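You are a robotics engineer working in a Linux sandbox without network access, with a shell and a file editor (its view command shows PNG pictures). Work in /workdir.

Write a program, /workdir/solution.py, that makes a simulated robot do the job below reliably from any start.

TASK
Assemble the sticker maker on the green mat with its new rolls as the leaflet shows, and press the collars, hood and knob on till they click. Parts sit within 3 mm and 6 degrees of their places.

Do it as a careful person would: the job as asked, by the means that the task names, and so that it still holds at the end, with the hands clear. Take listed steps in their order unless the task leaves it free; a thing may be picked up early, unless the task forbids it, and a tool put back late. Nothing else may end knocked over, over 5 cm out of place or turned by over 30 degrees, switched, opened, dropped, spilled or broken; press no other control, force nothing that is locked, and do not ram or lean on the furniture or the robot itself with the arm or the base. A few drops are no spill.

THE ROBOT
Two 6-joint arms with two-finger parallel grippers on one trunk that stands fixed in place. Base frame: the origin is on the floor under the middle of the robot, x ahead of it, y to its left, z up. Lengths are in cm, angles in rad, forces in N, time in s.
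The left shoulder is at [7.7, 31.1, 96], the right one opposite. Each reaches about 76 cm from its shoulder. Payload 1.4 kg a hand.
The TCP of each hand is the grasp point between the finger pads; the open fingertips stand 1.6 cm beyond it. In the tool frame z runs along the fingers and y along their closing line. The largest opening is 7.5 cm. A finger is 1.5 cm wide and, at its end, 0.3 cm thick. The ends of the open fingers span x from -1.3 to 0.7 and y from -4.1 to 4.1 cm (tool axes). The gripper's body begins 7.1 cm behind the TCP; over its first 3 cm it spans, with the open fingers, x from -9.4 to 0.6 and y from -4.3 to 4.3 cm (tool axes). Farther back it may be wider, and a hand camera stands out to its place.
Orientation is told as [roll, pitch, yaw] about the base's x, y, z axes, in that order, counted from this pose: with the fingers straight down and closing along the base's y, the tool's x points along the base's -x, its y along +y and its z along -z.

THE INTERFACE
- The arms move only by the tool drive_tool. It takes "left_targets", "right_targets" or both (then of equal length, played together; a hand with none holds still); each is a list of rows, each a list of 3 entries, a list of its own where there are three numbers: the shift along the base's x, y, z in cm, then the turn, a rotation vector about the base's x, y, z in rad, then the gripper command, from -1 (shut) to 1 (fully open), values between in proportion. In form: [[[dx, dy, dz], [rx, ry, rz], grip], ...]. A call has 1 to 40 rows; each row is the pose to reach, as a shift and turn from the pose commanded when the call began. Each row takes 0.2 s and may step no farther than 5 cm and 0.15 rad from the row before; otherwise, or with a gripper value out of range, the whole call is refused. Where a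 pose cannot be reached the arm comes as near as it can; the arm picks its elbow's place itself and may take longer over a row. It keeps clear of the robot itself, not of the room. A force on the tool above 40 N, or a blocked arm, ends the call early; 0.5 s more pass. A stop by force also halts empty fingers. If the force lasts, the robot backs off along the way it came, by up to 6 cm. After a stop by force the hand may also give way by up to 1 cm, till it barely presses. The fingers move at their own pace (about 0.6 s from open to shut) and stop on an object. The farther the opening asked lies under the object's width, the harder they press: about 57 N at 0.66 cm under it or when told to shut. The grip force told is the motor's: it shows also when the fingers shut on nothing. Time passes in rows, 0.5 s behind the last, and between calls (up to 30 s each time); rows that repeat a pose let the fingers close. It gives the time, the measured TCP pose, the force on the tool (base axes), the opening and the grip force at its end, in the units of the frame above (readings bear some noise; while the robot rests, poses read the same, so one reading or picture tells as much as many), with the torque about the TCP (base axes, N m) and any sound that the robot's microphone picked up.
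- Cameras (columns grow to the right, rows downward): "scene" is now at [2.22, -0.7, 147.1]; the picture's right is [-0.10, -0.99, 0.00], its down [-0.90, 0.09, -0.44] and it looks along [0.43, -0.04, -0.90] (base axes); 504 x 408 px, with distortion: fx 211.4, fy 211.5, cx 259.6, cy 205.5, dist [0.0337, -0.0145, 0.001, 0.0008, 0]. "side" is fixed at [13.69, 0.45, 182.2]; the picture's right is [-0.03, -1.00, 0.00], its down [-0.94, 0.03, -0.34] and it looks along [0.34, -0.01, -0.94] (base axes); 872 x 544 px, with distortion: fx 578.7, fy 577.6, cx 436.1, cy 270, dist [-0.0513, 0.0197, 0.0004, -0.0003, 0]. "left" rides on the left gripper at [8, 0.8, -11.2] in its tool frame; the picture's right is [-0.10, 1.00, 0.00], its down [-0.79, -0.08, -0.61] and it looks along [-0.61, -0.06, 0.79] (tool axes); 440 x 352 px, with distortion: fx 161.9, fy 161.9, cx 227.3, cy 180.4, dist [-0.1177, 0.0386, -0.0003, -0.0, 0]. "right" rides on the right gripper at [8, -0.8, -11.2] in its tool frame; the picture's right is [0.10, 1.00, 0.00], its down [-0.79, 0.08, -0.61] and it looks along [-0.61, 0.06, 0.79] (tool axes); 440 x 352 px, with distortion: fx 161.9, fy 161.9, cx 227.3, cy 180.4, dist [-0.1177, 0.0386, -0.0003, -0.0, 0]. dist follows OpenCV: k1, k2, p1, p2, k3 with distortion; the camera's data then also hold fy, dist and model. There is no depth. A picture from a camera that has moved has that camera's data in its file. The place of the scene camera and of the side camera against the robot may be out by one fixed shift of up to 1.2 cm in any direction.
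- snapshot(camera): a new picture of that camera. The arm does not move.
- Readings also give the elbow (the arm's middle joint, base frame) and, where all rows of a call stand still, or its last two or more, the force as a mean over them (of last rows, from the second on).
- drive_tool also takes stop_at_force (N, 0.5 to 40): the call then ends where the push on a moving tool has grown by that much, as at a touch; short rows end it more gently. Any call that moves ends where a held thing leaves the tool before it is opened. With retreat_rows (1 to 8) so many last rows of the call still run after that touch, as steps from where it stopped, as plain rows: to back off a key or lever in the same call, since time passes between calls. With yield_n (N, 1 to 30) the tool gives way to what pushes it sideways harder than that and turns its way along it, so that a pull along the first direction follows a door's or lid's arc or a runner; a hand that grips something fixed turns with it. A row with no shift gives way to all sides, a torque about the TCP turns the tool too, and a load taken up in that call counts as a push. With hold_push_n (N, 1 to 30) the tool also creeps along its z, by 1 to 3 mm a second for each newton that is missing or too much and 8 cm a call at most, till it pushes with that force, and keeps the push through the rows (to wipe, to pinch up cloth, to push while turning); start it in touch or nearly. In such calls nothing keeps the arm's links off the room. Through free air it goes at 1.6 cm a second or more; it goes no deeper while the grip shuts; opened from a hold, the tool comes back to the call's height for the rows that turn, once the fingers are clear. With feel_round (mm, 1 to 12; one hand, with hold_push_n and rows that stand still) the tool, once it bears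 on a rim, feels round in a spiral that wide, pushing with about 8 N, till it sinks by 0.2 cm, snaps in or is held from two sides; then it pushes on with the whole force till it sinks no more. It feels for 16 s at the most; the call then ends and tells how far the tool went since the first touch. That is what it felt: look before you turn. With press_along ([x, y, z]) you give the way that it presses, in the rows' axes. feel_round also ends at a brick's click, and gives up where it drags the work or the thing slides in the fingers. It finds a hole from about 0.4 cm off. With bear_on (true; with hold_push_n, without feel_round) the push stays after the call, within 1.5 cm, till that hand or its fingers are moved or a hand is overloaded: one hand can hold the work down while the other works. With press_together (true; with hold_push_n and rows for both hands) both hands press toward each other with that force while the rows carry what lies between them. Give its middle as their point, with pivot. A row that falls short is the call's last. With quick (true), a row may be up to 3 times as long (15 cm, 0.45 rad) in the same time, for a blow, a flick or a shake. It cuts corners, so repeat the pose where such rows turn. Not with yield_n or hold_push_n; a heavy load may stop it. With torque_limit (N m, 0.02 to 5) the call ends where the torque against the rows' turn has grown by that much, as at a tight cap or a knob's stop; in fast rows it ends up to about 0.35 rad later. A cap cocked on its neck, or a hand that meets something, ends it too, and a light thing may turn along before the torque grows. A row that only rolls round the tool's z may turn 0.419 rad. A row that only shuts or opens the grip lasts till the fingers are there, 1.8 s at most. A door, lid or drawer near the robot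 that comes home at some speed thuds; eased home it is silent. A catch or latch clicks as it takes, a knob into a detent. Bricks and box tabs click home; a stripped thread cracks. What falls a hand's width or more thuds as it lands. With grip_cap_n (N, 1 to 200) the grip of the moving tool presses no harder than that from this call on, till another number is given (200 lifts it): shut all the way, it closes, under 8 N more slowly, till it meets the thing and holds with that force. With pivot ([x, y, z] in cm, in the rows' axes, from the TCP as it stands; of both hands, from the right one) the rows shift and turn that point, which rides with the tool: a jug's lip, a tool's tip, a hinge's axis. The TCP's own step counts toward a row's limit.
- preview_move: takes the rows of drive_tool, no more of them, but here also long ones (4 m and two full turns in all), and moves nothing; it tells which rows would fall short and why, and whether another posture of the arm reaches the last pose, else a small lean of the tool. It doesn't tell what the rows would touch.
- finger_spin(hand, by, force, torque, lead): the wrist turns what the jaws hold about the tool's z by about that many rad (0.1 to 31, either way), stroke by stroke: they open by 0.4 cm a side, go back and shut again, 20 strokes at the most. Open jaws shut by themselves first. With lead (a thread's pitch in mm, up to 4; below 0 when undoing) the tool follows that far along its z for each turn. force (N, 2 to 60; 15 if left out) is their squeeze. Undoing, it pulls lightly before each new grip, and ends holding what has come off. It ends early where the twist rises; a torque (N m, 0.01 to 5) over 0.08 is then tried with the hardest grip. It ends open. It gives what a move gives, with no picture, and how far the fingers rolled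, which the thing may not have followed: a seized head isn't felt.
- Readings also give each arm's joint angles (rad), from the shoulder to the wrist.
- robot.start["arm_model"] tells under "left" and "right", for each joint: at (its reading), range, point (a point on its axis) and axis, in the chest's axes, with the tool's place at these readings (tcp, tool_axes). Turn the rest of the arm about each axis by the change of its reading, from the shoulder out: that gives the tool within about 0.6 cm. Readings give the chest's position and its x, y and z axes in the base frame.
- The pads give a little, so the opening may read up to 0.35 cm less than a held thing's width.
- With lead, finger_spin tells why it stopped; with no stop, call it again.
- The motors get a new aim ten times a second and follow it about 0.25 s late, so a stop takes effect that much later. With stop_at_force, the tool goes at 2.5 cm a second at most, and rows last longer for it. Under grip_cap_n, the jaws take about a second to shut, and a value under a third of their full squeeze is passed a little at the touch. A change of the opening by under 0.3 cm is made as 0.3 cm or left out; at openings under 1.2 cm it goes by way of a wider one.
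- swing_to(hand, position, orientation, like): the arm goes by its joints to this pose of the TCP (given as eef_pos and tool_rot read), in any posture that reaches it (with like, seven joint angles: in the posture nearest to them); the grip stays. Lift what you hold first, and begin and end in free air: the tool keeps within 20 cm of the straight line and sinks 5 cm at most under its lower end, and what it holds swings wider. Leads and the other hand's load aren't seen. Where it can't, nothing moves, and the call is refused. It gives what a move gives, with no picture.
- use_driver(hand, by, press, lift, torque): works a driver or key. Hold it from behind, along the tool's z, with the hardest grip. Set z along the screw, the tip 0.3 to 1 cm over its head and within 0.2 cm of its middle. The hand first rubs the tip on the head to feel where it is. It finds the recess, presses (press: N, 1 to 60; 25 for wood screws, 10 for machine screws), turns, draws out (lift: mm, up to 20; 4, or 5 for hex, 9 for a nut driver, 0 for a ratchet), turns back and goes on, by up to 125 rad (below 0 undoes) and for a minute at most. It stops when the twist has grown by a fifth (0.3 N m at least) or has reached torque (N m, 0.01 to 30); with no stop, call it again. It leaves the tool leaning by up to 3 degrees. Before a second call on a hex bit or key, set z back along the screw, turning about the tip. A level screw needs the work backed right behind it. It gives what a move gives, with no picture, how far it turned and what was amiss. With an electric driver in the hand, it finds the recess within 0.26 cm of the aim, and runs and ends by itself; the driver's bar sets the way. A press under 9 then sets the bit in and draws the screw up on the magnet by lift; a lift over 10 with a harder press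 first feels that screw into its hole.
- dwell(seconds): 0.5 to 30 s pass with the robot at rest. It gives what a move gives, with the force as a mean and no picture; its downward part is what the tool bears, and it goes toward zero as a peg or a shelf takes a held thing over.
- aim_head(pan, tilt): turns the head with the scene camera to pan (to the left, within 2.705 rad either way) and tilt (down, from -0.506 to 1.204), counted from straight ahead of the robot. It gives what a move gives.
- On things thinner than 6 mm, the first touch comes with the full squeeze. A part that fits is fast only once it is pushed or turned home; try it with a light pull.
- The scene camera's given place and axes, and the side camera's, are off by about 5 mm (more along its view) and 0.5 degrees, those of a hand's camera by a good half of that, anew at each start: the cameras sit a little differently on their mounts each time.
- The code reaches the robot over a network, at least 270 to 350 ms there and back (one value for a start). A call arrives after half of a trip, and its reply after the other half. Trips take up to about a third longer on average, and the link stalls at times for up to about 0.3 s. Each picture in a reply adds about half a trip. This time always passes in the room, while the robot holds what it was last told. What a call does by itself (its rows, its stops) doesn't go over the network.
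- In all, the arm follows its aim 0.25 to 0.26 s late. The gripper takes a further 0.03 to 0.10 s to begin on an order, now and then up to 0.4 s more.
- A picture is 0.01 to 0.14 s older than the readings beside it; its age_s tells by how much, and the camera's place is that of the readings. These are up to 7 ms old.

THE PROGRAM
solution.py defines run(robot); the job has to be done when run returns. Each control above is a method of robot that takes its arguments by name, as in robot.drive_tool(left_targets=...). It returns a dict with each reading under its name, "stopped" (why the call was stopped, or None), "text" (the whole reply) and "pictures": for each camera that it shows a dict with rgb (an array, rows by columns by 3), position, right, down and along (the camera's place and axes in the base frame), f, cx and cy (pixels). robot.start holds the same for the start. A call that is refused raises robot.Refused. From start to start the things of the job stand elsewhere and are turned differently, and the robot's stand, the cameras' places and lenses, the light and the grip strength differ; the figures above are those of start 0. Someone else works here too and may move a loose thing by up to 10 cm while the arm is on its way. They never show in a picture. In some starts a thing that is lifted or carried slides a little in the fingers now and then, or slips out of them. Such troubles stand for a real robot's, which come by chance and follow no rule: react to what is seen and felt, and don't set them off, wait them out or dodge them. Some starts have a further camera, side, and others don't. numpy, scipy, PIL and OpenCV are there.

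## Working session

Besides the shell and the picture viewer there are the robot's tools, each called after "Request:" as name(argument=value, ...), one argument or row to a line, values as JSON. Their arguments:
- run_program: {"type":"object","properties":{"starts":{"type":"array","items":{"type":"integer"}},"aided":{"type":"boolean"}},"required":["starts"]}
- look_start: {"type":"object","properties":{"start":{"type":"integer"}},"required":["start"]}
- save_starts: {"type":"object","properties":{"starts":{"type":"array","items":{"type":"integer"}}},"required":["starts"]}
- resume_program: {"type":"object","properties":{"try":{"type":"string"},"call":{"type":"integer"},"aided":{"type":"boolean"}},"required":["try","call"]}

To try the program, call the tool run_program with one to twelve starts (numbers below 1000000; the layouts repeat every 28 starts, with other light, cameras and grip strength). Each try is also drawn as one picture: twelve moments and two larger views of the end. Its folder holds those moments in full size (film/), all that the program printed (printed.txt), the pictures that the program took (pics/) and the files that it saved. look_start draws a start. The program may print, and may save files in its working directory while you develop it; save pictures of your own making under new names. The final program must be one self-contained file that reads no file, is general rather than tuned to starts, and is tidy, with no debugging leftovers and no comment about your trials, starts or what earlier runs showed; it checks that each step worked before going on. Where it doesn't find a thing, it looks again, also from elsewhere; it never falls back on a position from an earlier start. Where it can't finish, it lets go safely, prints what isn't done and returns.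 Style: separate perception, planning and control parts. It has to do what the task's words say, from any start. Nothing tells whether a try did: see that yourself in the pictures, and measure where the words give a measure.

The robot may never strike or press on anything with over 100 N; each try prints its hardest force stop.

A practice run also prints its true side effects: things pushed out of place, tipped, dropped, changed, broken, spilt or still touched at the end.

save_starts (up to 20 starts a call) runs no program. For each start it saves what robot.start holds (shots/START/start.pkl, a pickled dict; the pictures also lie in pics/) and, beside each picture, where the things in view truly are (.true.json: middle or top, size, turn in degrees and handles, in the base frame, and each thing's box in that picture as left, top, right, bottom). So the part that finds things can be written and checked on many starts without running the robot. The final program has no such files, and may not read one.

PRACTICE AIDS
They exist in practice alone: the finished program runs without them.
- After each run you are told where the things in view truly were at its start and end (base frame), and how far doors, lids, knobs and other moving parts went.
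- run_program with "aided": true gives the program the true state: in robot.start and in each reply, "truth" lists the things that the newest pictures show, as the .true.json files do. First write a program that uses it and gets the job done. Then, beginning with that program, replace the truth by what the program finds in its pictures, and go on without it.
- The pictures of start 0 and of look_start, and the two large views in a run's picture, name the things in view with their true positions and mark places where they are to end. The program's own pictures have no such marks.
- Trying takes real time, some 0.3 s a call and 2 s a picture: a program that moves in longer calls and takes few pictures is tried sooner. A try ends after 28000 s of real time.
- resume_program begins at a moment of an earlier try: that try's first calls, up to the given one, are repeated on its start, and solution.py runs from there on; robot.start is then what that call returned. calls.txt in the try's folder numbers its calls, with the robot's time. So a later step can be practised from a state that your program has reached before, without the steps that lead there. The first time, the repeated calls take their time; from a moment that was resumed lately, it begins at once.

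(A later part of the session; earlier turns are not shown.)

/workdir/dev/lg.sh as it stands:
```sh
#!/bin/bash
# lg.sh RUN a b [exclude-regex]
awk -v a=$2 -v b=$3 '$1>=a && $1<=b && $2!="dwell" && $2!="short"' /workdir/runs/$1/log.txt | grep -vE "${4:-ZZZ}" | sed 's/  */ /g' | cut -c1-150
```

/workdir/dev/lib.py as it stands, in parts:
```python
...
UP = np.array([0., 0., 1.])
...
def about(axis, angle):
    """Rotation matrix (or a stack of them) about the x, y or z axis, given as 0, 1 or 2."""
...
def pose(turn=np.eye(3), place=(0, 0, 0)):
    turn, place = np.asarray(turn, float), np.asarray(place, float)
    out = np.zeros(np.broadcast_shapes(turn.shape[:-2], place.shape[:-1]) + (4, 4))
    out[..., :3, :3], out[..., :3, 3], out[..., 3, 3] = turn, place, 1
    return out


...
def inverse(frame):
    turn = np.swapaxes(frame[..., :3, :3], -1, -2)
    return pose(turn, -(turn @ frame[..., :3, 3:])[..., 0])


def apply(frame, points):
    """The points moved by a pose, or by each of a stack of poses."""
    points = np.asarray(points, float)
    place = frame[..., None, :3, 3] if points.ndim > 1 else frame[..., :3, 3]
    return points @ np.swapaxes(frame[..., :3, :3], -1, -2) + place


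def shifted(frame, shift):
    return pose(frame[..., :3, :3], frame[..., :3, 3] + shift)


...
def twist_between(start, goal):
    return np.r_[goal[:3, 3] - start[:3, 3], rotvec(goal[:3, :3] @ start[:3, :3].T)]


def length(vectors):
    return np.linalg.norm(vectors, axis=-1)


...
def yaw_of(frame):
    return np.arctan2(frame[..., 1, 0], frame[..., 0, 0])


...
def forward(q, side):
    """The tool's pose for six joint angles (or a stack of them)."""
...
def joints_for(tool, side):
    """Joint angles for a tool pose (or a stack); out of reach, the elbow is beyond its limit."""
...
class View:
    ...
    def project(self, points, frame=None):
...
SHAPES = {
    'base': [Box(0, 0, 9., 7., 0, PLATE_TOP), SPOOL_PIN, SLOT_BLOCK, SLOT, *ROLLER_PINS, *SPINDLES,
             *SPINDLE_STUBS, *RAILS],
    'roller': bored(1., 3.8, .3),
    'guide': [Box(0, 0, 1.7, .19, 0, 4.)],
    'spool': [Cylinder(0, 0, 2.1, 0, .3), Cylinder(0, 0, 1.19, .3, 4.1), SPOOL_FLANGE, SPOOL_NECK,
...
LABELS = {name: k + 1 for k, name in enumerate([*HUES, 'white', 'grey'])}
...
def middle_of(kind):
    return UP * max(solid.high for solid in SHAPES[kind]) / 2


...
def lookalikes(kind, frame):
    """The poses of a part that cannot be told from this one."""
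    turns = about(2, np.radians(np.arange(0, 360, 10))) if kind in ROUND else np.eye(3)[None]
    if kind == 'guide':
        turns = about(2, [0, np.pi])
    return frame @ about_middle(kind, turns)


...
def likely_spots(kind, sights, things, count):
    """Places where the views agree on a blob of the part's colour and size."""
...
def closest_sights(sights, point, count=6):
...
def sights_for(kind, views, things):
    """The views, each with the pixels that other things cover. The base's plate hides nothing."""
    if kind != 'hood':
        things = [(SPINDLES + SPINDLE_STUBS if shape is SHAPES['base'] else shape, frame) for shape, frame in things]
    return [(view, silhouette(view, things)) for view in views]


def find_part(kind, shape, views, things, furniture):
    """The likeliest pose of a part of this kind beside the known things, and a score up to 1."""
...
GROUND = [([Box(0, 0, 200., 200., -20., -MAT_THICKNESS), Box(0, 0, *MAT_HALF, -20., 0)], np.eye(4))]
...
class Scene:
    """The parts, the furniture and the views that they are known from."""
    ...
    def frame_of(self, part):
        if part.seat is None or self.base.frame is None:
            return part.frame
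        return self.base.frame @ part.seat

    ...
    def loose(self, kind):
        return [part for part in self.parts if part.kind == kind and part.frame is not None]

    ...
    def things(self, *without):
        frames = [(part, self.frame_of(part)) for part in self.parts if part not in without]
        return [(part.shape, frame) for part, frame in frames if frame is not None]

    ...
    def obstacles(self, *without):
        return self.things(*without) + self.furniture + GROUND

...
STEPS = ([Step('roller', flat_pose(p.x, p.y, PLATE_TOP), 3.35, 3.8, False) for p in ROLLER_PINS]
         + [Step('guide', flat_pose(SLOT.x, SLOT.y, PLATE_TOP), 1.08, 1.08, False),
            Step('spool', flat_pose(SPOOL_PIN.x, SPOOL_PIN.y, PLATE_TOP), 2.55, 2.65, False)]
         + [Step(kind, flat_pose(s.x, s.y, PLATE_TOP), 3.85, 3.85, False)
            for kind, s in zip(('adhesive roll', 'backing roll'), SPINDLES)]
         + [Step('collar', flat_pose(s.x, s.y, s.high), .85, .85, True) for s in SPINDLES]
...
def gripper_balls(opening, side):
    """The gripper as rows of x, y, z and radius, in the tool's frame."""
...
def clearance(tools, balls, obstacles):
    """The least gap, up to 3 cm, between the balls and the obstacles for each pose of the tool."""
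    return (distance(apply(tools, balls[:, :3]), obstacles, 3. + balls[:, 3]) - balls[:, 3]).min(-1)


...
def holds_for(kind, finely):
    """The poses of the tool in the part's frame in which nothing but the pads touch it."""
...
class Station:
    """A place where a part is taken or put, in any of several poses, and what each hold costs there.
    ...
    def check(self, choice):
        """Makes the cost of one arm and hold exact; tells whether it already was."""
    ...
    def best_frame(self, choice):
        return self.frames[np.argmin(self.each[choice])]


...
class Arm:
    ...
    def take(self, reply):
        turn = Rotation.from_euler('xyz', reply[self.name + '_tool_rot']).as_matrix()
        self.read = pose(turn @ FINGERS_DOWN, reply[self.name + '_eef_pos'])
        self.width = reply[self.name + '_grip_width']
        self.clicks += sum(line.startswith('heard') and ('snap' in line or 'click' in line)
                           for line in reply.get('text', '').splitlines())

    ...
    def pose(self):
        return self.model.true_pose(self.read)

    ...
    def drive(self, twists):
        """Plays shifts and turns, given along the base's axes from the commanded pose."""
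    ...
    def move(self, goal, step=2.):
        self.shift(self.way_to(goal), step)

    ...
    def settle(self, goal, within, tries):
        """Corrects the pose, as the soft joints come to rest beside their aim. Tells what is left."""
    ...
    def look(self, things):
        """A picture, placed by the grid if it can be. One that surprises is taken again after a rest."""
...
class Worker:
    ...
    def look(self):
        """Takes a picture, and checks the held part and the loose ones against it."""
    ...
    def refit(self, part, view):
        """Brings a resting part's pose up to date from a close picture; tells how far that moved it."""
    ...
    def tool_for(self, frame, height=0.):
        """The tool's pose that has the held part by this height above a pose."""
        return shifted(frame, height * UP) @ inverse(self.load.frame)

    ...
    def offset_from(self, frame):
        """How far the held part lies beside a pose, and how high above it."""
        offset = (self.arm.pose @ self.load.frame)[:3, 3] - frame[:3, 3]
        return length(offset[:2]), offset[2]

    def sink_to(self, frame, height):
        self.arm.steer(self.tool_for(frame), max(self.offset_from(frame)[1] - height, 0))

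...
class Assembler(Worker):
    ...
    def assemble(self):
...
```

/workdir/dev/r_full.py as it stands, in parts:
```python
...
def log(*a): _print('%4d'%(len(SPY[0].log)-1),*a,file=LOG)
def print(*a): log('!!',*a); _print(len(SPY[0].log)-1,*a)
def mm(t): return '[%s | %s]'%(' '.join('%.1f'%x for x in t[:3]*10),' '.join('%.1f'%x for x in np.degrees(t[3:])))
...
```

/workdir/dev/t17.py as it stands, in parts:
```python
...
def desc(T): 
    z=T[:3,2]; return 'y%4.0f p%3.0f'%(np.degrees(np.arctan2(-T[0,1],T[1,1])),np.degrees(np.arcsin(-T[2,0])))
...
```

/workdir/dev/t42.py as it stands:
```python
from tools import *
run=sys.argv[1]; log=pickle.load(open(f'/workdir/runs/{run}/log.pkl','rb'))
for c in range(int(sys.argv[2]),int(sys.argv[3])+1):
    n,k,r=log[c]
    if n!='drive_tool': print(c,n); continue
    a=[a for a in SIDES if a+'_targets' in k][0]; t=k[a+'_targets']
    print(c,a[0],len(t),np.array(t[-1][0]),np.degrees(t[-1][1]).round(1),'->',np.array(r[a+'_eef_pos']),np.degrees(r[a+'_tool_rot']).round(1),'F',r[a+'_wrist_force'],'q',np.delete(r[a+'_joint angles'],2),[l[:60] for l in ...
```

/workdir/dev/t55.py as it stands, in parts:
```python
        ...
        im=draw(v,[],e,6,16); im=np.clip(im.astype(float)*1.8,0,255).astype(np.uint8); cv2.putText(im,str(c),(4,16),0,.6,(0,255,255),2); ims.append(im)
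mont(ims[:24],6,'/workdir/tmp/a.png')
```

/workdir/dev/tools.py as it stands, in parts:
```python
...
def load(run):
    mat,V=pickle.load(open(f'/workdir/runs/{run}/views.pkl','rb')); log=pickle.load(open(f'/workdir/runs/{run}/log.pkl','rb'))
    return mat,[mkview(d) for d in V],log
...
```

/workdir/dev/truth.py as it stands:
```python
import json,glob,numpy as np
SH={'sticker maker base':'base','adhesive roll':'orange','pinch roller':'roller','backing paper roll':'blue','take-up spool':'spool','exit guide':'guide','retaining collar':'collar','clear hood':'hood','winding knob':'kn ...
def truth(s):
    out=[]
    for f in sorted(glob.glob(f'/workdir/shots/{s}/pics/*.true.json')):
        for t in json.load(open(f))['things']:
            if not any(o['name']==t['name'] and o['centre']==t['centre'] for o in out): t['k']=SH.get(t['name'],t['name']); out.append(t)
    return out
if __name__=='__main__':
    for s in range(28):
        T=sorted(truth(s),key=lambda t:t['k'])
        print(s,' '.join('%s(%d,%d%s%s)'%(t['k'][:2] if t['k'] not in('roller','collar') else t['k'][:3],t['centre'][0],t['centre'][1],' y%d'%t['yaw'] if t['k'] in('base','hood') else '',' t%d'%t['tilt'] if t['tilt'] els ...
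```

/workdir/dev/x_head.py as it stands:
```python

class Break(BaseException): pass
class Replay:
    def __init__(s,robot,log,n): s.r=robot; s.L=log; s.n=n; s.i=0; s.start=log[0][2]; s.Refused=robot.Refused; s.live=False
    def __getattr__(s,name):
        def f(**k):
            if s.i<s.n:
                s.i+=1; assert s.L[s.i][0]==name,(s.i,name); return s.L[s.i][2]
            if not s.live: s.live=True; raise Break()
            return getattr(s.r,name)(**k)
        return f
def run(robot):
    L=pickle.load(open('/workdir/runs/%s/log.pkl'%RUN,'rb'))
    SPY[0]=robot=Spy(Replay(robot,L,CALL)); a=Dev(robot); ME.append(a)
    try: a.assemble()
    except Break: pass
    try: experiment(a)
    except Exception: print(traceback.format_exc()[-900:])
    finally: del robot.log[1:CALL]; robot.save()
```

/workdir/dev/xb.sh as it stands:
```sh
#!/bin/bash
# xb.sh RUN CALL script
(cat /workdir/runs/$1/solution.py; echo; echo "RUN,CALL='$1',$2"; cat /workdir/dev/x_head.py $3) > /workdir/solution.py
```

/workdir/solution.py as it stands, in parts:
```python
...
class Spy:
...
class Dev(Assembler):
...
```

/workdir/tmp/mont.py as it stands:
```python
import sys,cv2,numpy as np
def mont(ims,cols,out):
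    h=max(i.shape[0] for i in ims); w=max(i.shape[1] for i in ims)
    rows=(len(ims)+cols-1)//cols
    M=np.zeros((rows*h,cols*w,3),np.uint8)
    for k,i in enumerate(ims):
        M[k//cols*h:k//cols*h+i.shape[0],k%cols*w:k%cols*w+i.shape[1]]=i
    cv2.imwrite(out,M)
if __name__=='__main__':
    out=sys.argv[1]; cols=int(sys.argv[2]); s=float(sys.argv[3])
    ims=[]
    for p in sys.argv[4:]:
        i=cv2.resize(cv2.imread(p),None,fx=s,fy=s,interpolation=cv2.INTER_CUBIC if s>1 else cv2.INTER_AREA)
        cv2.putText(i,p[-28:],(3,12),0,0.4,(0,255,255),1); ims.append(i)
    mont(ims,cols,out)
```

```bash
cd /workdir; grep -B6 -A22 "feel" runs/012_start1/printed.txt | cut -c1-330 | head -60; dev/lg.sh 039_start25 318 358; python dev/t42.py 039_start25 318 345 | grep -v snapshot | cut -c1-160
```

```text
   hover 1 [ 1.04 -1.07  1.42 -0.12  0.05  0.2 ]
   hover 2 [-0.24  0.86 -1.15 -0.    0.16  0.22]
   hover 3 [-1.02  0.48 -2.64  0.12  0.28 -0.22]
   hover 4 [-1.02 -0.14 -1.04  0.23  0.22 -0.2 ]
  seen [-1.26 -0.11 -1.05  0.07  0.34 -0.34]
before p [ 4.6  -1.16  7.93] F [-2.6, 0.7, -0.5] w 1.87  []
feel p [ 4.63 -1.23  7.31] F [-1.5, 2.1, 8.3] w 1.87  ['the left tool went since the first touch: [0.04, -0.01, 0.01]']
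time_s: 82.2
left_eef_pos: [44.59, 1.79, 82.28]
left_tool_rot: [-0.054, -0.18, 0.0]
left_wrist_force: [-1.5, 2.1, 8.3]
left_mean force: [-1.04, 0.95, 8.14]
left_ft_torque: [0.07, 0.04, -0.01]
left_grip_width: 1.87
left_finger_force: 58.0
left_joint angles: [0.6, 0.892, 0.0, 1.154, 0.916, 1.627, 0.59]
left_elbow: [24.59, 17.29, 112.61]
right_eef_pos: [23.66, -47.53, 98.17]
right_tool_rot: [-0.002, -0.052, -0.011]
right_wrist_force: [0.2, -0.2, -0.6]
right_mean force: [0.32, -0.23, 0.08]
right_ft_torque: [0.02, 0.0, 0.0]
right_grip_width: 7.49
right_finger_force: 0.0
right_joint angles: [-0.693, 0.0, 0.0, 1.812, 1.29, 1.539, -0.681]
right_elbow: [7.49, -31.3, 122.39]
left joints allow a turn about the tool's z of: [2.793, -1.396]
the left tool went since the first touch: [0.04, -0.01, 0.01]
chest position: [0.01, 0.0, 96.02]
--
   hover 1 [ 0.48  0.12  0.88  0.09 -0.04  0.08]
   hover 2 [ 0.08 -0.48  0.98  0.09 -0.1  -0.04]
   hover 3 [ 0.28  0.73 -0.11  0.09  0.02  0.08]
   hover 4 [ 0.47  0.23  0.17 -0.16 -0.04  0.11]
  seen [-0.67 -0.02 -0.17 -0.19 -0.02 -0.03]
before p [ 2.4  -1.1   7.71] F [-1.7, 1.6, 0.1] w 1.84  []
feel p [ 2.4  -1.22  7.17] F [-1.5, -0.2, 7.0] w 1.84  ['the left tool went since the first touch: [0.02, -0.04, 0.02]']
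time_s: 130.9
left_eef_pos: [42.52, 1.74, 81.99]
left_tool_rot: [-0.072, -0.585, 0.03]
left_wrist_force: [-1.5, -0.2, 7.0]
left_mean force: [-2.65, 1.26, 8.32]
left_ft_torque: [0.07, 0.06, 0.03]
left_grip_width: 1.84
left_finger_force: 58.4
left_joint angles: [0.721, 0.574, 0.0, 1.796, 0.274, 1.901, 0.644]
left_elbow: [18.31, 19.22, 118.19]
right_eef_pos: [23.63, -47.48, 98.2]
right_tool_rot: [0.0, -0.053, -0.01]
right_wrist_force: [0.1, 0.6, 0.7]
right_mean force: [0.14, -0.18, -0.01]
right_ft_torque: [-0.03, -0.02, 0.0]
right_grip_width: 7.49
right_finger_force: 0.1
right_joint angles: [-0.693, -0.002, 0.0, 1.812, 1.292, 1.538, -0.681]
right_elbow: [7.5, -31.2, 122.4]
left joints allow a turn about the tool's z of: [2.793, -1.396]
the left tool went since the first touch: [0.02, -0.04, 0.02]
chest position: [0.01, 0.0, 96.02]
 319 inhand w3.29 T(0.8 -0.0 -0.1 t0/0) 
 319 refit base [-0.0 -0.0 0.0 | -0.0 -0.0 0.1] 0.52 n607 
 319 touch [1.9 -0.8 10.9 | -0.2 -0.2 -0.2]
 321 inhand w3.29 T(0.4 -0.2 -0.1 t1/1) 
 321 refit base [-0.0 -0.0 0.0 | -0.0 0.0 -0.0] 0.55 n606 
 321 touch [2.4 -0.6 10.9 | -0.2 -0.4 0.2]
 323 inhand w3.29 T(0.6 -0.3 -0.1 t1/1) 
 323 refit base [0.0 -0.0 0.0 | 0.0 0.0 0.0] 0.52 n604 
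 323 touch [2.2 -0.5 10.9 | -0.3 -0.5 0.2]
 325 inhand w3.29 T(0.5 0.0 -0.1 t1/0) 
 325 refit base [0.0 0.0 0.0 | 0.0 0.0 0.0] 0.53 n603 
 325 touch [1.1 0.2 10.8 | -0.1 -0.3 0.2]
 326 press 0 [3.1, -0.9, 2.2]
 328 inhand w3.29 T(0.2 -0.1 -0.1 t1/1) 
 328 refit base [-0.9 0.9 -0.0 | 0.0 0.0 0.4] 0.34 n579 
 328 !! Note: the base is not where it was.
 331 inhand w3.29 T(0.5 0.2 0.3 t2/3) 
 333 inhand w3.29 T(1.1 0.1 0.1 t6/6) 
 335 inhand w3.29 T(0.2 0.7 0.5 t1/1) 
 337 inhand w3.29 T(0.5 0.3 0.5 t0/0) 
 339 inhand w3.29 T(0.7 0.4 -0.5 t1/0) 
 344 !! The guide is no longer where it was.
 344 !! Note: the guide has been moved.
 357 !! Cannot go on: there is no way to take the guide to its place
 358 !! LEFT ['guide', 'spool', 'adhesive roll', 'backing roll', 'collar', 'collar', 'hood', 'knob']
 358 cpu 52
318 l 5 [-0.    0.07 -0.86] [0.  0.  0.3] -> [55.46  2.64 80.42] [ -2.4 -30.5  10.6] F [-0.3, -0.3, 1.4] q [0.55 1.04 0.99 0.67 1.89 0.65] [] 
320 l 6 [-0.18  0.07 -0.11] [0.2 0.2 0.2] -> [55.48  2.64 80.42] [ -2.4 -30.7  11.1] F [0.6, 0.1, 2.7] q [0.55 1.04 0.99 0.67 1.89 0.66] [] 
322 l 6 [-0.22  0.05 -0.11] [ 0.2  0.4 -0.2] -> [55.44  2.64 80.42] [ -2.5 -30.8  11.1] F [0.7, -1.1, 2.5] q [0.55 1.04 1.   0.66 1.89 0.66] [] 
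324 l 6 [-0.19  0.04 -0.11] [ 0.3  0.5 -0.2] -> [55.36  2.68 80.4 ] [ -2.3 -30.6  11. ] F [0.3, 0.7, 0.8] q [0.55 1.04 1.   0.67 1.89 0.66] [] 
326 l 4 [-1.45  0.69 -2.15] [ 1.7  3.8 -0.3] -> [54.91  2.91 79.28] [ -1.6 -29.3  10.6] F [3.1, -0.9, 2.2] q [0.55 1.05 1.01 0.66 1.88 0.66] [] 
327 l 4 [ 1.45 -0.69  2.15] [-1.7 -3.8  0.3] -> [54.93  2.81 79.55] [ -1.5 -29.3  10.6] F [-0.9, 0.3, 0.4] q [0.55 1.06 0.99 0.68 1.89 0.67] [] 
329 l 3 [0.01 0.   1.  ] [-0. -0. -0.] -> [54.92  2.84 79.87] [ -1.4 -29.2  10.5] F [0.5, -0.5, -1.1] q [0.55 1.05 0.98 0.69 1.89 0.67] [] 
330 l 30 [-2.49  0.42  9.64] [  1.5  -1.3 -84.4] -> [52.18  3.37 89.88] [  0.6 -29.  -74.7] F [0.9, -0.4, -0.6] q [ 0.47  0.89  0.9   1.    1.21 -0.77] [] 
332 l 12 [-2.64 -3.53  0.01] [ 2.   3.4 39.8] -> [49.55 -0.06 89.86] [ -1.2 -25.4 -34.7] F [0.6, -1.0, -0.4] q [ 0.6   0.82  1.01  0.87  1.55 -0.01] [] 
334 l 12 [-1.66 -4.41 -0.48] [-1.5 -2.4 40.8] -> [48.12 -4.59 90.01] [ -2.1 -28.8   6.8] F [-1.2, 0.3, 0.5] q [0.74 0.95 0.78 1.04 1.92 0.78] [] 
336 l 14 [  1.09  17.49 -10.13] [ 0.6 -2.  -6.7] -> [49.14 12.95 79.72] [ -1.2 -30.6   0. ] F [-0.4, 0.9, 1.1] q [0.41 0.64 1.79 0.21 1.76 0.36] [] 
338 l 3 [ 0.13  0.13 -0.74] [-0.3 -0.1 -0.2] -> [49.26 13.03 79.13] [ -1.7 -31.    0. ] F [-0.3, 0.0, 0.1] q [0.41 0.65 1.8  0.18 1.75 0.35] [] 
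340 l 3 [-0.03  0.02 -0.35] [0.1 0.2 0.1] -> [49.24 13.04 78.84] [ -1.7 -31.    0. ] F [-0.4, -0.4, 0.5] q [0.41 0.65 1.8  0.17 1.75 0.35] [] 
341 l 6 [ 0.04  0.01 -0.63] [0.2 0.3 0.1] -> [49.32 13.02 78.28] [ -1.7 -30.9   0. ] F [-0.7, -0.9, -0.2] q [0.4  0.67 1.8  0.16 1.75 0.35] [] 
342 l 1 [0. 0. 0.] [0. 0. 0.] -> [49.31 12.99 78.28] [ -1.7 -30.9   0. ] F [-1.3, 1.2, -0.5] q [0.41 0.67 1.8  0.16 1.75 0.35] [] 
343 l 5 [ 0.03 -0.01  5.  ] [-0. -0. -0.] -> [49.15 13.06 82.54] [ -1.4 -30.2  -0.2] F [0.9, -0.8, -0.4] q [0.41 0.58 1.75 0.31 1.75 0.35] [] 
345 l 3 [ 0.01 -0.    1.  ] [-0. -0. -0.] -> [49.08 13.1  83.42] [ -1.3 -30.1  -0.2] F [0.6, -0.1, -1.6] q [0.41 0.56 1.74 0.35 1.75 0.35] [] 
```

```bash
cd /workdir/dev; ./lg.sh 039_start25 130 146; ./lg.sh 039_start18 250 330 "inhand|touch|refit base"| head -24; cat > x10.py <<'EOF'
def experiment(w):
    arm=w.arm; base=w.scene.base; step=STEPS[1]
    seat=inverse(base.frame)@arm.pose@w.load.frame; seat=pose(about(2,yaw_of(seat)),step.seat[:3,3])
    down=[float(x) for x in -inverse(arm.model.from_base)[:3,2]]
    for k,(aside,wide) in enumerate([((.2,0,0),4),((0,.2,0),4),((-.2,0,0),4),((0,-.2,0),4),((.15,-.15,0),6),((-.2,.2,0),6)]):
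        arm.settle(w.tool_for(base.frame@seat,step.clear+1.1),.15,3); w.refit(base,w.look())
        aim=shifted(seat,aside)
        for height in (step.clear+.65,step.clear+.25,step.entry-.1): w.sink_to(base.frame@aim,height)
        w.refit(base,w.look()); B=base.frame; o0=twist_between(base.frame@seat,arm.pose@w.load.frame); t0=SPY[0].log[-1][2].get('time_s')
        r=w.robot.drive_tool(**{arm.name+'_targets':[[[0,0,0],[0,0,0],-1.]]*2},hold_push_n=4,feel_round=wide,press_along=down); arm.take(r)
        txt=[l for l in r['text'].split('\n') if not l.startswith(('left_','right_','chest','head','left j','right j','truth'))]
        w.refit(base,w.look())
        print(mm(o0),'->',mm(twist_between(base.frame@seat,arm.pose@w.load.frame)),'base',mm(twist_between(B,base.frame)),r[arm.name+'_wrist_force'],[t[:150] for t in txt[:4]])
        h=w.offset_from(base.frame@seat)[1]
        arm.move(shifted(arm.pose,(step.clear+1.6-h)*UP),1.)
EOF

```

```text
 130 refit roller [-0.3 -0.2 -0.0 | 0.0 0.0 0.0] 0.62 n46 T(1.6 -0.5 0.0 t0/0) 
 130 grasp [-0.7 0.3 -0.9 | 0.1 0.1 -0.0]
 132 held [2.3 0.0 -0.7 | 0.0 0.0 0.0] [0.0 -0.2 0.0 | 0.1 0.0 -0.1] 1.88
 134 inhand w1.88 T(3.3 -0.1 -0.3 t1/1) 
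 136 inhand w1.88 T(1.7 0.5 0.2 t0/0) 
 136 refit base [0.2 0.3 0.0 | 0.0 0.0 0.2] 0.65 n555 
 140 inhand w1.88 T(1.5 0.4 -0.1 t0/0) 
 140 refit base [0.1 -0.2 0.0 | 0.0 0.0 -0.2] 0.64 n598 
 144 inhand w1.88 T(1.6 -0.0 0.0 t0/0) 
 144 refit base [-0.1 -0.0 -0.0 | -0.0 0.0 -0.0] 0.58 n596 
 144 touch [0.9 -0.9 33.9 | -0.0 -0.1 0.1]
 146 inhand w1.88 T(1.6 0.0 0.0 t0/0) 
 146 refit base [0.0 -0.0 -0.0 | -0.0 0.0 0.0] 0.59 n596 
 146 touch [0.8 -1.1 33.9 | -0.1 -0.3 0.1]
 251 refit guide [0.1 0.0 -0.0 | -0.0 -0.0 -0.1] 0.72 n122 T(-0.1 0.1 0.0 t0/0) 
 251 grasp [-0.7 0.2 0.8 | 0.0 0.4 -0.0]
 253 held [0.5 -0.0 -1.3 | 0.0 0.4 0.0] [0.0 -0.2 0.0 | 0.2 -0.0 -0.1] 3.29
 256 !! Note: the right hand was stopped (stopped in row 17 (right hand): the held thing left the tool; the commanded pose is now the measured one).
 256 !! Note: the guide slipped out of the fingers.
```

```bash
cd /workdir/dev; ./xb.sh 039_start25 140 x10.py; ./lg.sh 039_start18 256 420 "inhand|touch|refit base"| head -14
```

```text
 256 !! Note: the right hand was stopped (stopped in row 17 (right hand): the held thing left the tool; the commanded pose is now the measured one).
 256 !! Note: the guide slipped out of the fingers.
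```

Request:
resume_program(
  try="039_start25",
  call=140,
  aided=true,
)

```text
start 25: the program ran to its end; ended at 499 s after 63 calls; force stops 0; side effects: sm nip1 is still touched; picture: runs/040_start25/film.png
truly, at the start (base frame, cm): sticker maker base middle [65.8, -3.4, 77.8], turned 83.0 degrees; adhesive roll middle [62.8, 27.6, 76.8], turned -5.0 degrees; pinch roller middle [36.4, 21.2, 75.0], turned 94.0 degrees; backing paper roll middle [59.8, 11.7, 76.8], turned -26.0 degrees; pinch roller middle [53.9, 26.3, 76.8], turned -25.0 degrees; take-up spool middle [44.9, 25.3, 78.2], turned -84.0 degrees; exit guide middle [44.5, -8.7, 76.9], turned -91.0 degrees; retaining collar middle [42.1, 14.3, 75.4], turned -140.0 degrees; retaining collar middle [46.2, -12.8, 75.4], turned -179.0 degrees; clear hood middle [51.3, -26.6, 78.5], turned -99.0 degrees; winding knob middle [39.4, -4.1, 75.8], turned 90.0 degrees; green project board middle [55.1, -2.9, 74.9], turned -91.0 degrees
truly, at the end (base frame, cm): sticker maker base middle [54.8, -2.7, 77.8], turned 99.0 degrees; adhesive roll middle [62.8, 27.5, 76.8], turned -5.0 degrees; pinch roller middle [53.5, -1.7, 77.8], turned -67.0 degrees; backing paper roll middle [59.8, 11.7, 76.8], turned -26.0 degrees; pinch roller middle [55.3, -1.5, 81.2], turned -15.0 degrees; take-up spool middle [44.9, 25.3, 78.2], turned -84.0 degrees; exit guide middle [44.6, -8.7, 76.9], turned -91.0 degrees; retaining collar middle [42.1, 14.3, 75.4], turned -140.0 degrees; retaining collar middle [46.3, -12.8, 75.4], turned -179.0 degrees; clear hood middle [51.4, -26.6, 78.5], turned -99.0 degrees; winding knob middle [39.5, -4.1, 75.8], turned 90.0 degrees; green project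 board middle [55.2, -2.9, 74.9], turned -91.0 degrees; sticker maker leaflet middle [91.4, 1.9, 87.3], turned -83.0 degrees
147 [-0.9 1.4 33.9 | 0.0 0.1 0.1] -> [-1.0 -0.5 0.1 | -1.3 -0.9 -0.6] base [-0.1 0.0 0.0 | -0.0 -0.0 0.1] [0.0, -0.4, 0.5] ['time_s: 343.6', 'the left tool went since the first touch: [-0.07, -0.07, -3.33]', 'stopped in row 2 (left hand): it sank and bears again, or is held from two sides; the commanded pose is now the measured one']
157 [0.9 0.4 36.3 | -0.0 -0.2 0.2] -> [3.9 0.7 33.5 | -2.0 -4.3 0.3] base [0.2 -0.0 -0.0 | -0.0 -0.0 0.0] [-2.8, 2.1, 3.7] ['time_s: 376.0', 'the left tool went since the first touch: [0.05, 0.01, 0.02]']
166 [-0.9 -0.3 33.1 | 0.0 0.5 0.0] -> [-1.7 0.1 0.1 | 0.6 1.0 -0.3] base [-0.1 0.1 0.0 | -0.0 -0.0 0.1] [0.8, -0.3, 0.5] ['time_s: 394.5', 'the left tool went since the first touch: [-0.08, -0.02, -3.27]', 'stopped in row 2 (left hand): it sank and bears again, or is held from two sides; the commanded pose is now the measured one']
176 [2.2 -0.5 37.8 | -0.2 -0.2 -0.0] -> [5.1 -1.4 33.7 | -1.1 -3.5 -0.3] base [0.1 -0.0 -0.0 | -0.0 0.0 -0.0] [2.4, -1.3, 5.0] ['time_s: 425.4', 'the left tool went since the first touch: [0.07, 0.0, 0.03]']
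189 [1.5 2.1 33.8 | 0.0 -0.1 -0.1] -> [3.5 1.2 33.7 | 0.3 -3.6 1.2] base [0.2 -0.0 -0.0 | -0.0 -0.0 -0.1] [1.8, 0.0, 4.4] ['time_s: 458.4', 'the left tool went since the first touch: [0.05, -0.09, 0.02]']
202 [1.1 -2.9 40.1 | -0.3 -0.5 0.1] -> [3.6 -3.6 34.0 | -0.7 -4.7 1.3] base [0.1 -0.1 -0.0 | -0.0 -0.0 -0.1] [2.6, -1.0, 4.3] ['time_s: 496.8', 'the left tool went since the first touch: [0.02, -0.05, 0.03]']
```

```bash
cd /workdir/dev; cat > x11.py <<'EOF'
def peck(arm,corr,a,lift=1.8):
    q=joints_for(arm.read,arm.side)
    aside=twist_between(forward(q,arm.side),forward(q+a*np.array([.012,0,-.012,.02,.02,.02]),arm.side))
    up=np.array([0,0,lift,0,0,0.])
    rows=[up*.6,up+corr,up+corr+aside,up+corr+aside]+[up+corr+aside*s for s in (.6,.3,.1,0)]+[corr+up*s for s in (.75,.5,.3,.15,.05,0,0)]
    arm.drive(rows)
def experiment(w):
    arm=w.arm; base=w.scene.base; step=STEPS[1]; rng=np.random.default_rng(0)
    seat=inverse(base.frame)@arm.pose@w.load.frame; seat=pose(about(2,yaw_of(seat)),step.seat[:3,3])
    def off():
        w.look(); return twist_between(base.frame@seat,arm.pose@w.load.frame)
    for a in (0,1,2):
        peck(arm,np.zeros(6),a); o=off(); print('a',a,mm(o))
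        for k in range(7):
            c=np.r_[rng.uniform(-.15,.15,2),0,0,0,0] if k>1 else np.zeros(6)
            peck(arm,c,a); n=off(); print('   cmd %.1f %.1f miss'%tuple(c[:2]*10),mm(n-o-c)); o=n
EOF
./xb.sh 039_start25 140 x11.py
```

```text
(no output)
```

Request:
resume_program(
  try="039_start25",
  call=140,
  aided=true,
)

```text
start 25: the program ran to its end; ended at 437 s after 48 calls; force stops 0; side effects: sm nip1 is still touched; picture: runs/041_start25/film.png
truly, at the start (base frame, cm): sticker maker base middle [65.8, -3.4, 77.8], turned 83.0 degrees; adhesive roll middle [62.8, 27.6, 76.8], turned -5.0 degrees; pinch roller middle [36.4, 21.2, 75.0], turned 94.0 degrees; backing paper roll middle [59.8, 11.7, 76.8], turned -26.0 degrees; pinch roller middle [53.9, 26.3, 76.8], turned -25.0 degrees; take-up spool middle [44.9, 25.3, 78.2], turned -84.0 degrees; exit guide middle [44.5, -8.7, 76.9], turned -91.0 degrees; retaining collar middle [42.1, 14.3, 75.4], turned -140.0 degrees; retaining collar middle [46.2, -12.8, 75.4], turned -179.0 degrees; clear hood middle [51.3, -26.6, 78.5], turned -99.0 degrees; winding knob middle [39.4, -4.1, 75.8], turned 90.0 degrees; green project board middle [55.1, -2.9, 74.9], turned -91.0 degrees
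truly, at the end (base frame, cm): sticker maker base middle [55.1, -2.8, 77.8], turned 98.0 degrees; adhesive roll middle [62.8, 27.6, 76.8], turned -5.0 degrees; pinch roller middle [53.8, -1.8, 77.8], turned -71.0 degrees; backing paper roll middle [59.8, 11.7, 76.8], turned -26.0 degrees; pinch roller middle [56.2, -1.8, 82.4], turned -17.0 degrees; take-up spool middle [44.9, 25.3, 78.2], turned -84.0 degrees; exit guide middle [44.5, -8.7, 76.9], turned -91.0 degrees; retaining collar middle [42.1, 14.3, 75.4], turned -140.0 degrees; retaining collar middle [46.2, -12.8, 75.4], turned -179.0 degrees; clear hood middle [51.3, -26.6, 78.5], turned -99.0 degrees; winding knob middle [39.4, -4.1, 75.8], turned 90.0 degrees; green project board middle [55.1, -2.9, 74.9], turned -91.0 degrees; sticker maker leaflet middle [91.4, 1.9, 87.3], turned -83.0 degrees
142 a 0 [-1.1 -0.4 50.0 | 0.2 0.4 -0.0]
144    cmd 0.0 0.0 miss [-0.5 0.6 -1.4 | 0.1 0.2 0.0]
146    cmd 0.0 0.0 miss [-0.7 0.4 -0.6 | 0.0 0.0 0.0]
148    cmd 0.4 -0.7 miss [0.7 0.1 -0.6 | 0.0 0.0 0.0]
150    cmd -1.4 -1.5 miss [-0.3 1.2 -1.4 | 0.0 0.1 0.0]
152    cmd 0.9 1.2 miss [0.6 -1.6 4.0 | -0.2 -0.4 0.1]
154    cmd 0.3 0.7 miss [-0.4 -0.8 -1.4 | 0.0 0.1 -0.0]
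156    cmd 0.1 1.3 miss [-1.4 0.4 -2.7 | 0.2 0.2 0.1]
158 a 1 [-2.7 1.0 45.6 | 0.6 0.8 0.2]
160    cmd 0.0 0.0 miss [0.6 -1.1 3.2 | -0.3 -0.6 0.1]
162    cmd 0.0 0.0 miss [-1.2 -0.5 -2.3 | 0.1 0.2 0.1]
164    cmd 0.9 -1.5 miss [1.2 0.3 1.9 | 0.2 -0.2 -0.2]
166    cmd 1.1 -1.4 miss [0.1 -0.0 0.5 | 0.0 0.2 0.1]
168    cmd 0.7 -1.0 miss [-1.3 1.2 -4.2 | -0.1 0.2 -0.2]
170    cmd 1.1 0.1 miss [0.7 -0.9 2.4 | -0.0 -0.3 0.3]
172    cmd -0.6 -0.2 miss [-0.1 0.9 -0.2 | 0.1 0.2 -0.3]
174 a 2 [0.0 -3.8 46.1 | 0.5 0.5 0.4]
176    cmd 0.0 0.0 miss [0.5 -0.1 -0.3 | 0.2 0.0 -0.0]
178    cmd 0.0 0.0 miss [0.2 0.4 1.2 | -0.1 -0.1 -0.1]
180    cmd -1.4 -1.1 miss [0.3 -0.6 1.3 | -0.0 0.0 0.2]
182    cmd 0.5 0.4 miss [0.5 -0.1 2.4 | -0.2 -0.4 -0.2]
184    cmd 0.3 -0.3 miss [-0.9 0.4 -3.0 | 0.2 0.3 -0.1]
186    cmd 1.5 1.4 miss [-0.6 0.8 -2.8 | 0.0 0.2 0.1]
188    cmd 0.6 0.5 miss [0.2 -1.4 1.4 | -0.3 0.0 -0.2]
```

```bash
cd /workdir/dev; ./lg.sh 039_start18 420 500 | head -30; python t42.py 039_start18 257 470 | awk '{print $1,$2}' | awk '{c[$2]++} END{for(k in c) print k,c[k]}'; grep -c "" ../runs/039_start18/log.txt; grep "cpu" ../runs/039_start*/log.txt; ./lg.sh 039_start18 655 720 | head -24
```

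```text
 424 LEG guide right c7.5 w0.4 take y89 p44 [ 1.84 -4.77] t24 put y90 p20 [ 1.75 -5.58] t0 
 426 refit guide [0.1 0.3 -0.1 | 0.6 0.1 0.2] 0.71 n214 T(-0.2 -0.4 0.5 t24/24) 
 428 refit guide [-0.1 0.1 -0.1 | -0.0 0.1 0.0] 0.75 n209 T(-0.1 -0.5 0.6 t24/24) 
 431 refit guide [0.1 -0.0 0.1 | 0.0 -0.2 0.1] 0.72 n227 T(-0.2 -0.5 0.5 t24/24) 
 432 grasp [0.6 0.8 0.9 | -0.1 -0.1 -0.1]
 434 held [-3.2 0.0 0.3 | 0.3 1.8 0.8] [0.0 -0.4 0.0 | 0.9 0.0 -0.4] 0.32
 436 inhand w0.32 T(-0.5 -2.2 0.4 t24/22) 
 438 inhand w0.32 T(-0.4 -2.7 0.9 t2/1) 
 438 refit base [0.2 -0.3 -0.0 | 0.0 0.0 -0.0] 0.74 n615 
 440 inhand w0.32 T(-0.6 -2.8 1.1 t2/0) 
 440 refit base [-0.0 0.0 0.0 | 0.0 -0.0 -0.0] 0.73 n574 
 444 inhand w0.32 T(0.2 -2.3 0.8 t2/1) 
 444 refit base [-0.0 0.0 -0.0 | 0.0 0.0 0.0] 0.73 n522 
 444 touch [2.3 1.3 10.0 | -0.1 -0.4 0.1]
 446 inhand w0.32 T(0.2 -2.3 1.7 t2/1) 
 446 refit base [-0.0 -0.0 -0.0 | 0.0 0.0 0.0] 0.74 n522 
 446 touch [2.3 1.3 10.1 | -0.1 -0.3 0.1]
 448 inhand w0.32 T(-0.7 -2.3 1.7 t2/1) 
 448 refit base [0.0 0.0 0.0 | 0.0 -0.0 -0.0] 0.73 n523 
 448 touch [2.4 1.2 10.2 | 0.1 -0.6 0.1]
 450 inhand w0.32 T(-0.6 -2.2 1.7 t2/1) 
 450 refit base [-0.0 -0.0 0.0 | 0.0 0.0 -0.0] 0.73 n527 
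 450 touch [2.3 1.3 10.2 | 0.2 -0.8 0.1]
 452 inhand w0.32 T(-0.3 -2.9 1.0 t2/0) 
 452 refit base [-0.2 -0.1 -0.0 | 0.0 0.0 -0.0] 0.71 n506 
 452 touch [0.1 2.0 6.9 | 0.3 -0.0 0.2]
 453 lowered [-1.6 0.6 1.6 | 0.2 0.3 0.2]
 454 press 0 [2.0, 0.6, 4.2]
 455 pressed [-1.2 1.2 0.0 | 0.3 0.2 0.2]
 458 seated guide [-0.3 0.0 1.0 | -0.2 -0.1 1.5] 0.49 n46 T(-2.0 -0.0 -1.1 t6/0) [0.49, 0.47, 0.44, 0.43, 0.42, 0.42]
l 63
snapshot 99
r 52
379
../runs/039_start17/log.txt: 651 cpu 101
../runs/039_start18/log.txt: 760 cpu 105
../runs/039_start25/log.txt: 358 cpu 52
../runs/039_start26/log.txt: 463 cpu 59
../runs/039_start4/log.txt: 246 cpu 49
../runs/039_start9/log.txt: 655 cpu 95
 658 inhand w1.36 T(0.5 -0.0 0.3 t1/0) OFFGRID
 658 refit base [-0.5 0.1 0.0 | 0.0 0.0 0.2] 0.53 n711 OFFGRID
 664 inhand w1.36 T(2.6 -3.0 6.7 t1/1) 
 664 refit base [-0.2 -0.2 -0.0 | 0.0 -0.0 0.5] 0.25 n646 
 664 !! Note: the base is not where it was.
 667 inhand w1.36 T(0.0 -0.4 -0.1 t13/13) 
 669 inhand w1.36 T(0.2 -0.2 0.3 t20/20) 
 673 inhand w1.36 T(-0.3 1.2 0.5 t13/13) 
 675 inhand w1.36 T(0.1 -0.5 0.0 t14/14) 
 677 inhand w1.36 T(0.0 0.4 0.3 t19/19) 
 679 inhand w1.36 T(0.5 2.5 0.0 t13/13) 
 681 inhand w1.36 T(-0.5 0.7 0.5 t1/1) 
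 684 inhand w1.36 T(-1.2 0.5 0.4 t1/0) 
 688 refit hood [-0.8 -0.0 -0.0 | 0.0 -0.0 0.1] 0.56 n191 T(0.2 -0.2 0.0 t0/0) 
 688 LEG hood right c7.4 w3.9 take y-90 p30 [ -0.02 -21.98] t0 put y-0 p30 [3.29 0.02] t0 
 690 refit hood [-0.5 -0.8 -0.0 | -0.1 -0.0 -0.0] 0.55 n299 T(0.7 0.6 0.0 t0/0) 
 692 refit hood [-0.2 -0.0 0.0 | -0.1 0.0 -0.0] 0.56 n291 T(0.9 0.6 -0.0 t0/0) 
 697 refit hood [-0.0 0.0 0.0 | -0.0 -0.0 -0.1] 0.56 n276 T(0.9 0.6 -0.0 t0/0) 
 698 grasp [-1.0 0.8 -0.8 | -0.1 0.3 -0.1]
 700 held [-2.5 -1.0 0.7 | 0.2 -0.4 -0.2] [0.0 0.0 0.0 | 0.0 0.0 0.0] 3.95
 702 inhand w3.95 T(0.1 0.9 0.4 t1/1) 
 704 inhand w3.95 T(-0.7 0.1 0.7 t2/2) 
 704 refit base [-0.2 0.2 -0.0 | 0.0 0.0 -0.1] 0.52 n943 
 707 inhand w3.95 T(-0.7 1.0 0.1 t1/1) 
```

```bash
cd /workdir/dev; cat > replay.py <<'EOF'
import pickle,os,sys,types,io,contextlib
class Break(BaseException): pass
class Refused(Exception): pass
class Replay:
    def __init__(s,log,n): s.L=log; s.n=n; s.i=0; s.start=log[0][2]; s.Refused=Refused
    def __getattr__(s,name):
        def f(**k):
            if s.i>=s.n: raise Break()
            s.i+=1; assert s.L[s.i][0]==name,(s.i,name); return s.L[s.i][2]
        return f
def state(run,n):
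    """the run's own code, replayed up to call n"""
    os.chdir('/workdir/tmp'); m=types.ModuleType('old'); sys.modules['old']=m
    exec(open('/workdir/runs/%s/solution.py'%run).read(),m.__dict__)
    L=pickle.load(open('/workdir/runs/%s/log.pkl'%run,'rb'))
    m.SPY[0]=r=m.Spy(Replay(L,n)); a=m.Dev(r); m.ME.append(a)
    with contextlib.redirect_stdout(io.StringIO()):
        try: a.assemble()
        except (Break,m.Impasse): pass
    return m,a
def transfer(a,lib):
    """a scene and arms of the present code with the same state"""
    sc=lib.Scene(); conv=lambda s:(lib.Box if len(s)==6 else lib.Cylinder)(*s)
    for p,o in zip(sc.parts,a.scene.parts):
        p.frame,p.former,p.valid_from=o.frame,o.former,o.valid_from
        if o.seat is not None: p.seat=[s.seat for s in lib.STEPS if s.kind==o.kind and abs(s.seat-o.seat).max()<1e-6][0]
    sc.furniture=[([conv(s) for s in sh],f) for sh,f in a.scene.furniture]; sc.holder=a.scene.holder; sc.views=a.scene.views
    return sc,a.arms
EOF
cat > t62.py <<'EOF'
from t17 import *
import lib,replay
m,a=replay.state('039_start4',155); sc,arms=replay.transfer(a,lib)
p=sc.loose('spool')[0]; print(p.frame.round(2),[ (s,f[:3,3]) for s,f in sc.furniture][-2:])
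for fine in (False,True):
    H=holds_for('spool',fine); st=Station('spool',lookalikes('spool',p.frame),arms,H,sc.obstacles(p))
    for ch in zip(*np.nonzero(np.isfinite(st.costs))):
        h=H[ch[1]]; F=st.best_frame(ch); T=F@h.frame; pre=st.costs[ch]; st.check(ch); b=gripper_balls(h.width+1.3,-1)
        print(fine,ch,'pp %.0f'%np.degrees(np.arctan2(h.frame[0,2],-h.frame[2,2])),desc(T),'%.1f %.1f'%(pre,st.costs[ch]),'things %.1f furn %.1f ground %.1f'%tuple(clearance(shifted(T,np.outer([0,.8,2,3.5,5],UP)),b,o).min() for o in (sc.things(p),sc.furniture,GROUND)))
pickle.dump((sc.furniture,[q.frame for q in sc.parts],[x.model.state for x in arms]),open('/workdir/tmp/s4.pkl','wb'))
print([x.model.state[16:22].round(2) for x in arms])
EOF
time python t62.py
```

```text
Traceback (most recent call last):
  File "/workdir/dev/t62.py", line 4, in <module>
    p=sc.loose('spool')[0]; print(p.frame.round(2),[ (s,f[:3,3]) for s,f in sc.furniture][-2:])
      ~~~~~~~~~~~~~~~~~^^^
IndexError: list index out of range

real	0m33.600s
user	0m39.340s
sys	0m0.699s
```

```bash
cd /workdir/dev; cat > t62.py <<'EOF'
from t17 import *
import lib,replay
m,a=replay.state('039_start4',245); sc,arms=replay.transfer(a,lib)
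p=[p for p in a.scene.parts if p.kind=='spool'][0]; print(p.frame,p.searches,p.valid_from,len(sc.views),[ (s,f[:3,3]) for s,f in sc.furniture][1:])
pickle.dump((sc.furniture,[q.frame for q in sc.parts],[x.model.state for x in arms],arms[0].model.from_base),open('/workdir/tmp/s4.pkl','wb'))
V=sc.views
for lo,hi in ((0,14),(14,30),(30,46),(0,46)):
    f,s=find_part('spool',SHAPES['spool'],V[lo:hi],sc.things(),sc.furniture); print(lo,hi,s,None if f is None else (apply(f,middle_of('spool')).round(1),f[:3,2].round(2)))
EOF
time python t62.py; ./lg.sh 039_start4 236 246
```

```text
[[ 0.04  0.   -1.   22.73]
 [-1.    0.   -0.04 -0.96]
 [-0.    1.    0.    1.2 ]
 [ 0.    0.    0.    1.  ]] 0 0 93 [([Box(x=1.0, y=0, half_x=1.0, half_y=np.float64(21.25), low=-1.0, high=30.0)], array([23.5 , -5.25, -0.9 ])), ([Box(x=0, y=0, half_x=2.3, half_y=0.8, low=0, high=0.97)], array([-10.47,  -6.02,  -0.  ]))]
0 14 0.0 None
14 30 0.0 None
30 46 0.0 None
0 46 0.0 None
 237 inhand w3.26 T(-0.6 -0.4 -0.7 t0/0) 
 237 refit base [0.0 -0.0 0.0 | -0.0 -0.0 -0.0] 0.67 n580 
 237 touch [-0.5 0.3 7.6 | 0.0 0.2 0.1]
 238 lowered [0.4 0.3 0.1 | 0.0 0.3 0.1]
 238 pressed [0.4 0.3 0.1 | 0.0 0.3 0.1]
 241 seated guide [0.4 0.0 -0.9 | -0.2 0.8 0.4] 0.69 n51 T(-0.6 -0.1 0.8 t0/1) [0.69, 0.55, 0.52, 0.41, 0.32, 0.31]
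 245 !! Cannot go on: there is no way to take the spool to its place
 246 !! LEFT ['spool', 'adhesive roll', 'backing roll', 'collar', 'collar', 'hood', 'knob']
 246 cpu 49
real	0m45.778s
user	0m54.777s
sys	0m0.739s
```

```bash
cd /workdir/dev; grep -n "^def " tools.py | head -20; cat > t62.py <<'EOF'
from t17 import *
import lib,replay
m,a=replay.state('039_start4',245); sc,arms=replay.transfer(a,lib)
p=sc.loose('spool')[0]; V=sc.views
for v in V: v.__class__=lib.View
pickle.dump((V,sc.furniture,[(q.kind,sc.frame_of(q)) for q in sc.parts]),open('/workdir/tmp/s4v.pkl','wb'))
EOF
python t62.py; cat > t63.py <<'EOF'
from t17 import *
V,F,P=pickle.load(open('/workdir/tmp/s4v.pkl','rb')); things=[(SHAPES[k],f) for k,f in P if k!='spool' and f is not None]
for lo,hi in ((0,14),(14,30),(30,46),(77,93)):
    f,s=find_part('spool',SHAPES['spool'],V[lo:hi],things,F); print(lo,hi,s,None if f is None else (apply(f,middle_of('spool')).round(1),f[:3,2].round(2)), likely_spots('spool',sights_for('spool',V[lo:hi],things),things,4).round(1).tolist())
c=np.array([21,-.9,1.2]); ims=[]
for v,_ in closest_sights([(v,v.blocked) for v in V[:46]],c,8):
    u=v.project(c).astype(int); print(V.index(v),length(v.eye-c).round(),u)
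    pad=lambda im:cv2.resize(np.pad(im,((40,40),(40,40),(0,0)))[u[1]:u[1]+80,u[0]:u[0]+80],(160,160),interpolation=cv2.INTER_CUBIC)
    ims.append(np.vstack([pad(v.rgb),pad(np.repeat(((v.labels==LABELS['green'])*255+(v.labels==LABELS['mat'])*80).astype(np.uint8)[...,None],3,2))]))
cv2.imwrite('/workdir/tmp/a.png',np.hstack(ims)[...,::-1])
EOF
python t63.py
```

```text
7:def mkview(d):
9:def load(run):
12:def alltruth(log):
18:def draw(v,things,ctr,s=5,half=45,step=.12,col=(255,255,0)):
27:def truth_mat(log,mat):
30:def truth_things(log,mat):
35:def load2(run):
40:def tr(log,call,name,mat):
42:def shot(v,ctr,s=5,half=45,kinds=None):
0 14 0.396802320052221 (array([19.5, -1. ,  1.2]), array([-1.  , -0.05, -0.  ])) [[18.0, -1.2]]
14 30 0.4166921080500941 (array([19.5, -1.1,  1.2]), array([-1.  , -0.06, -0.  ])) [[17.6, -1.2]]
30 46 0.39270247352412563 (array([19.5, -1. ,  1.2]), array([-1.  , -0.06, -0.  ])) [[18.0, -1.2]]
77 93 0.4203758820129984 (array([19.5, -1.1,  1.2]), array([-1.  , -0.04,  0.  ])) [[18.0, -1.2]]
26 30.0 [204 139]
18 33.0 [238 140]
11 34.0 [221 172]
41 34.0 [220 170]
25 34.0 [293 149]
34 36.0 [228 167]
4 36.0 [228 169]
17 36.0 [154 149]
```

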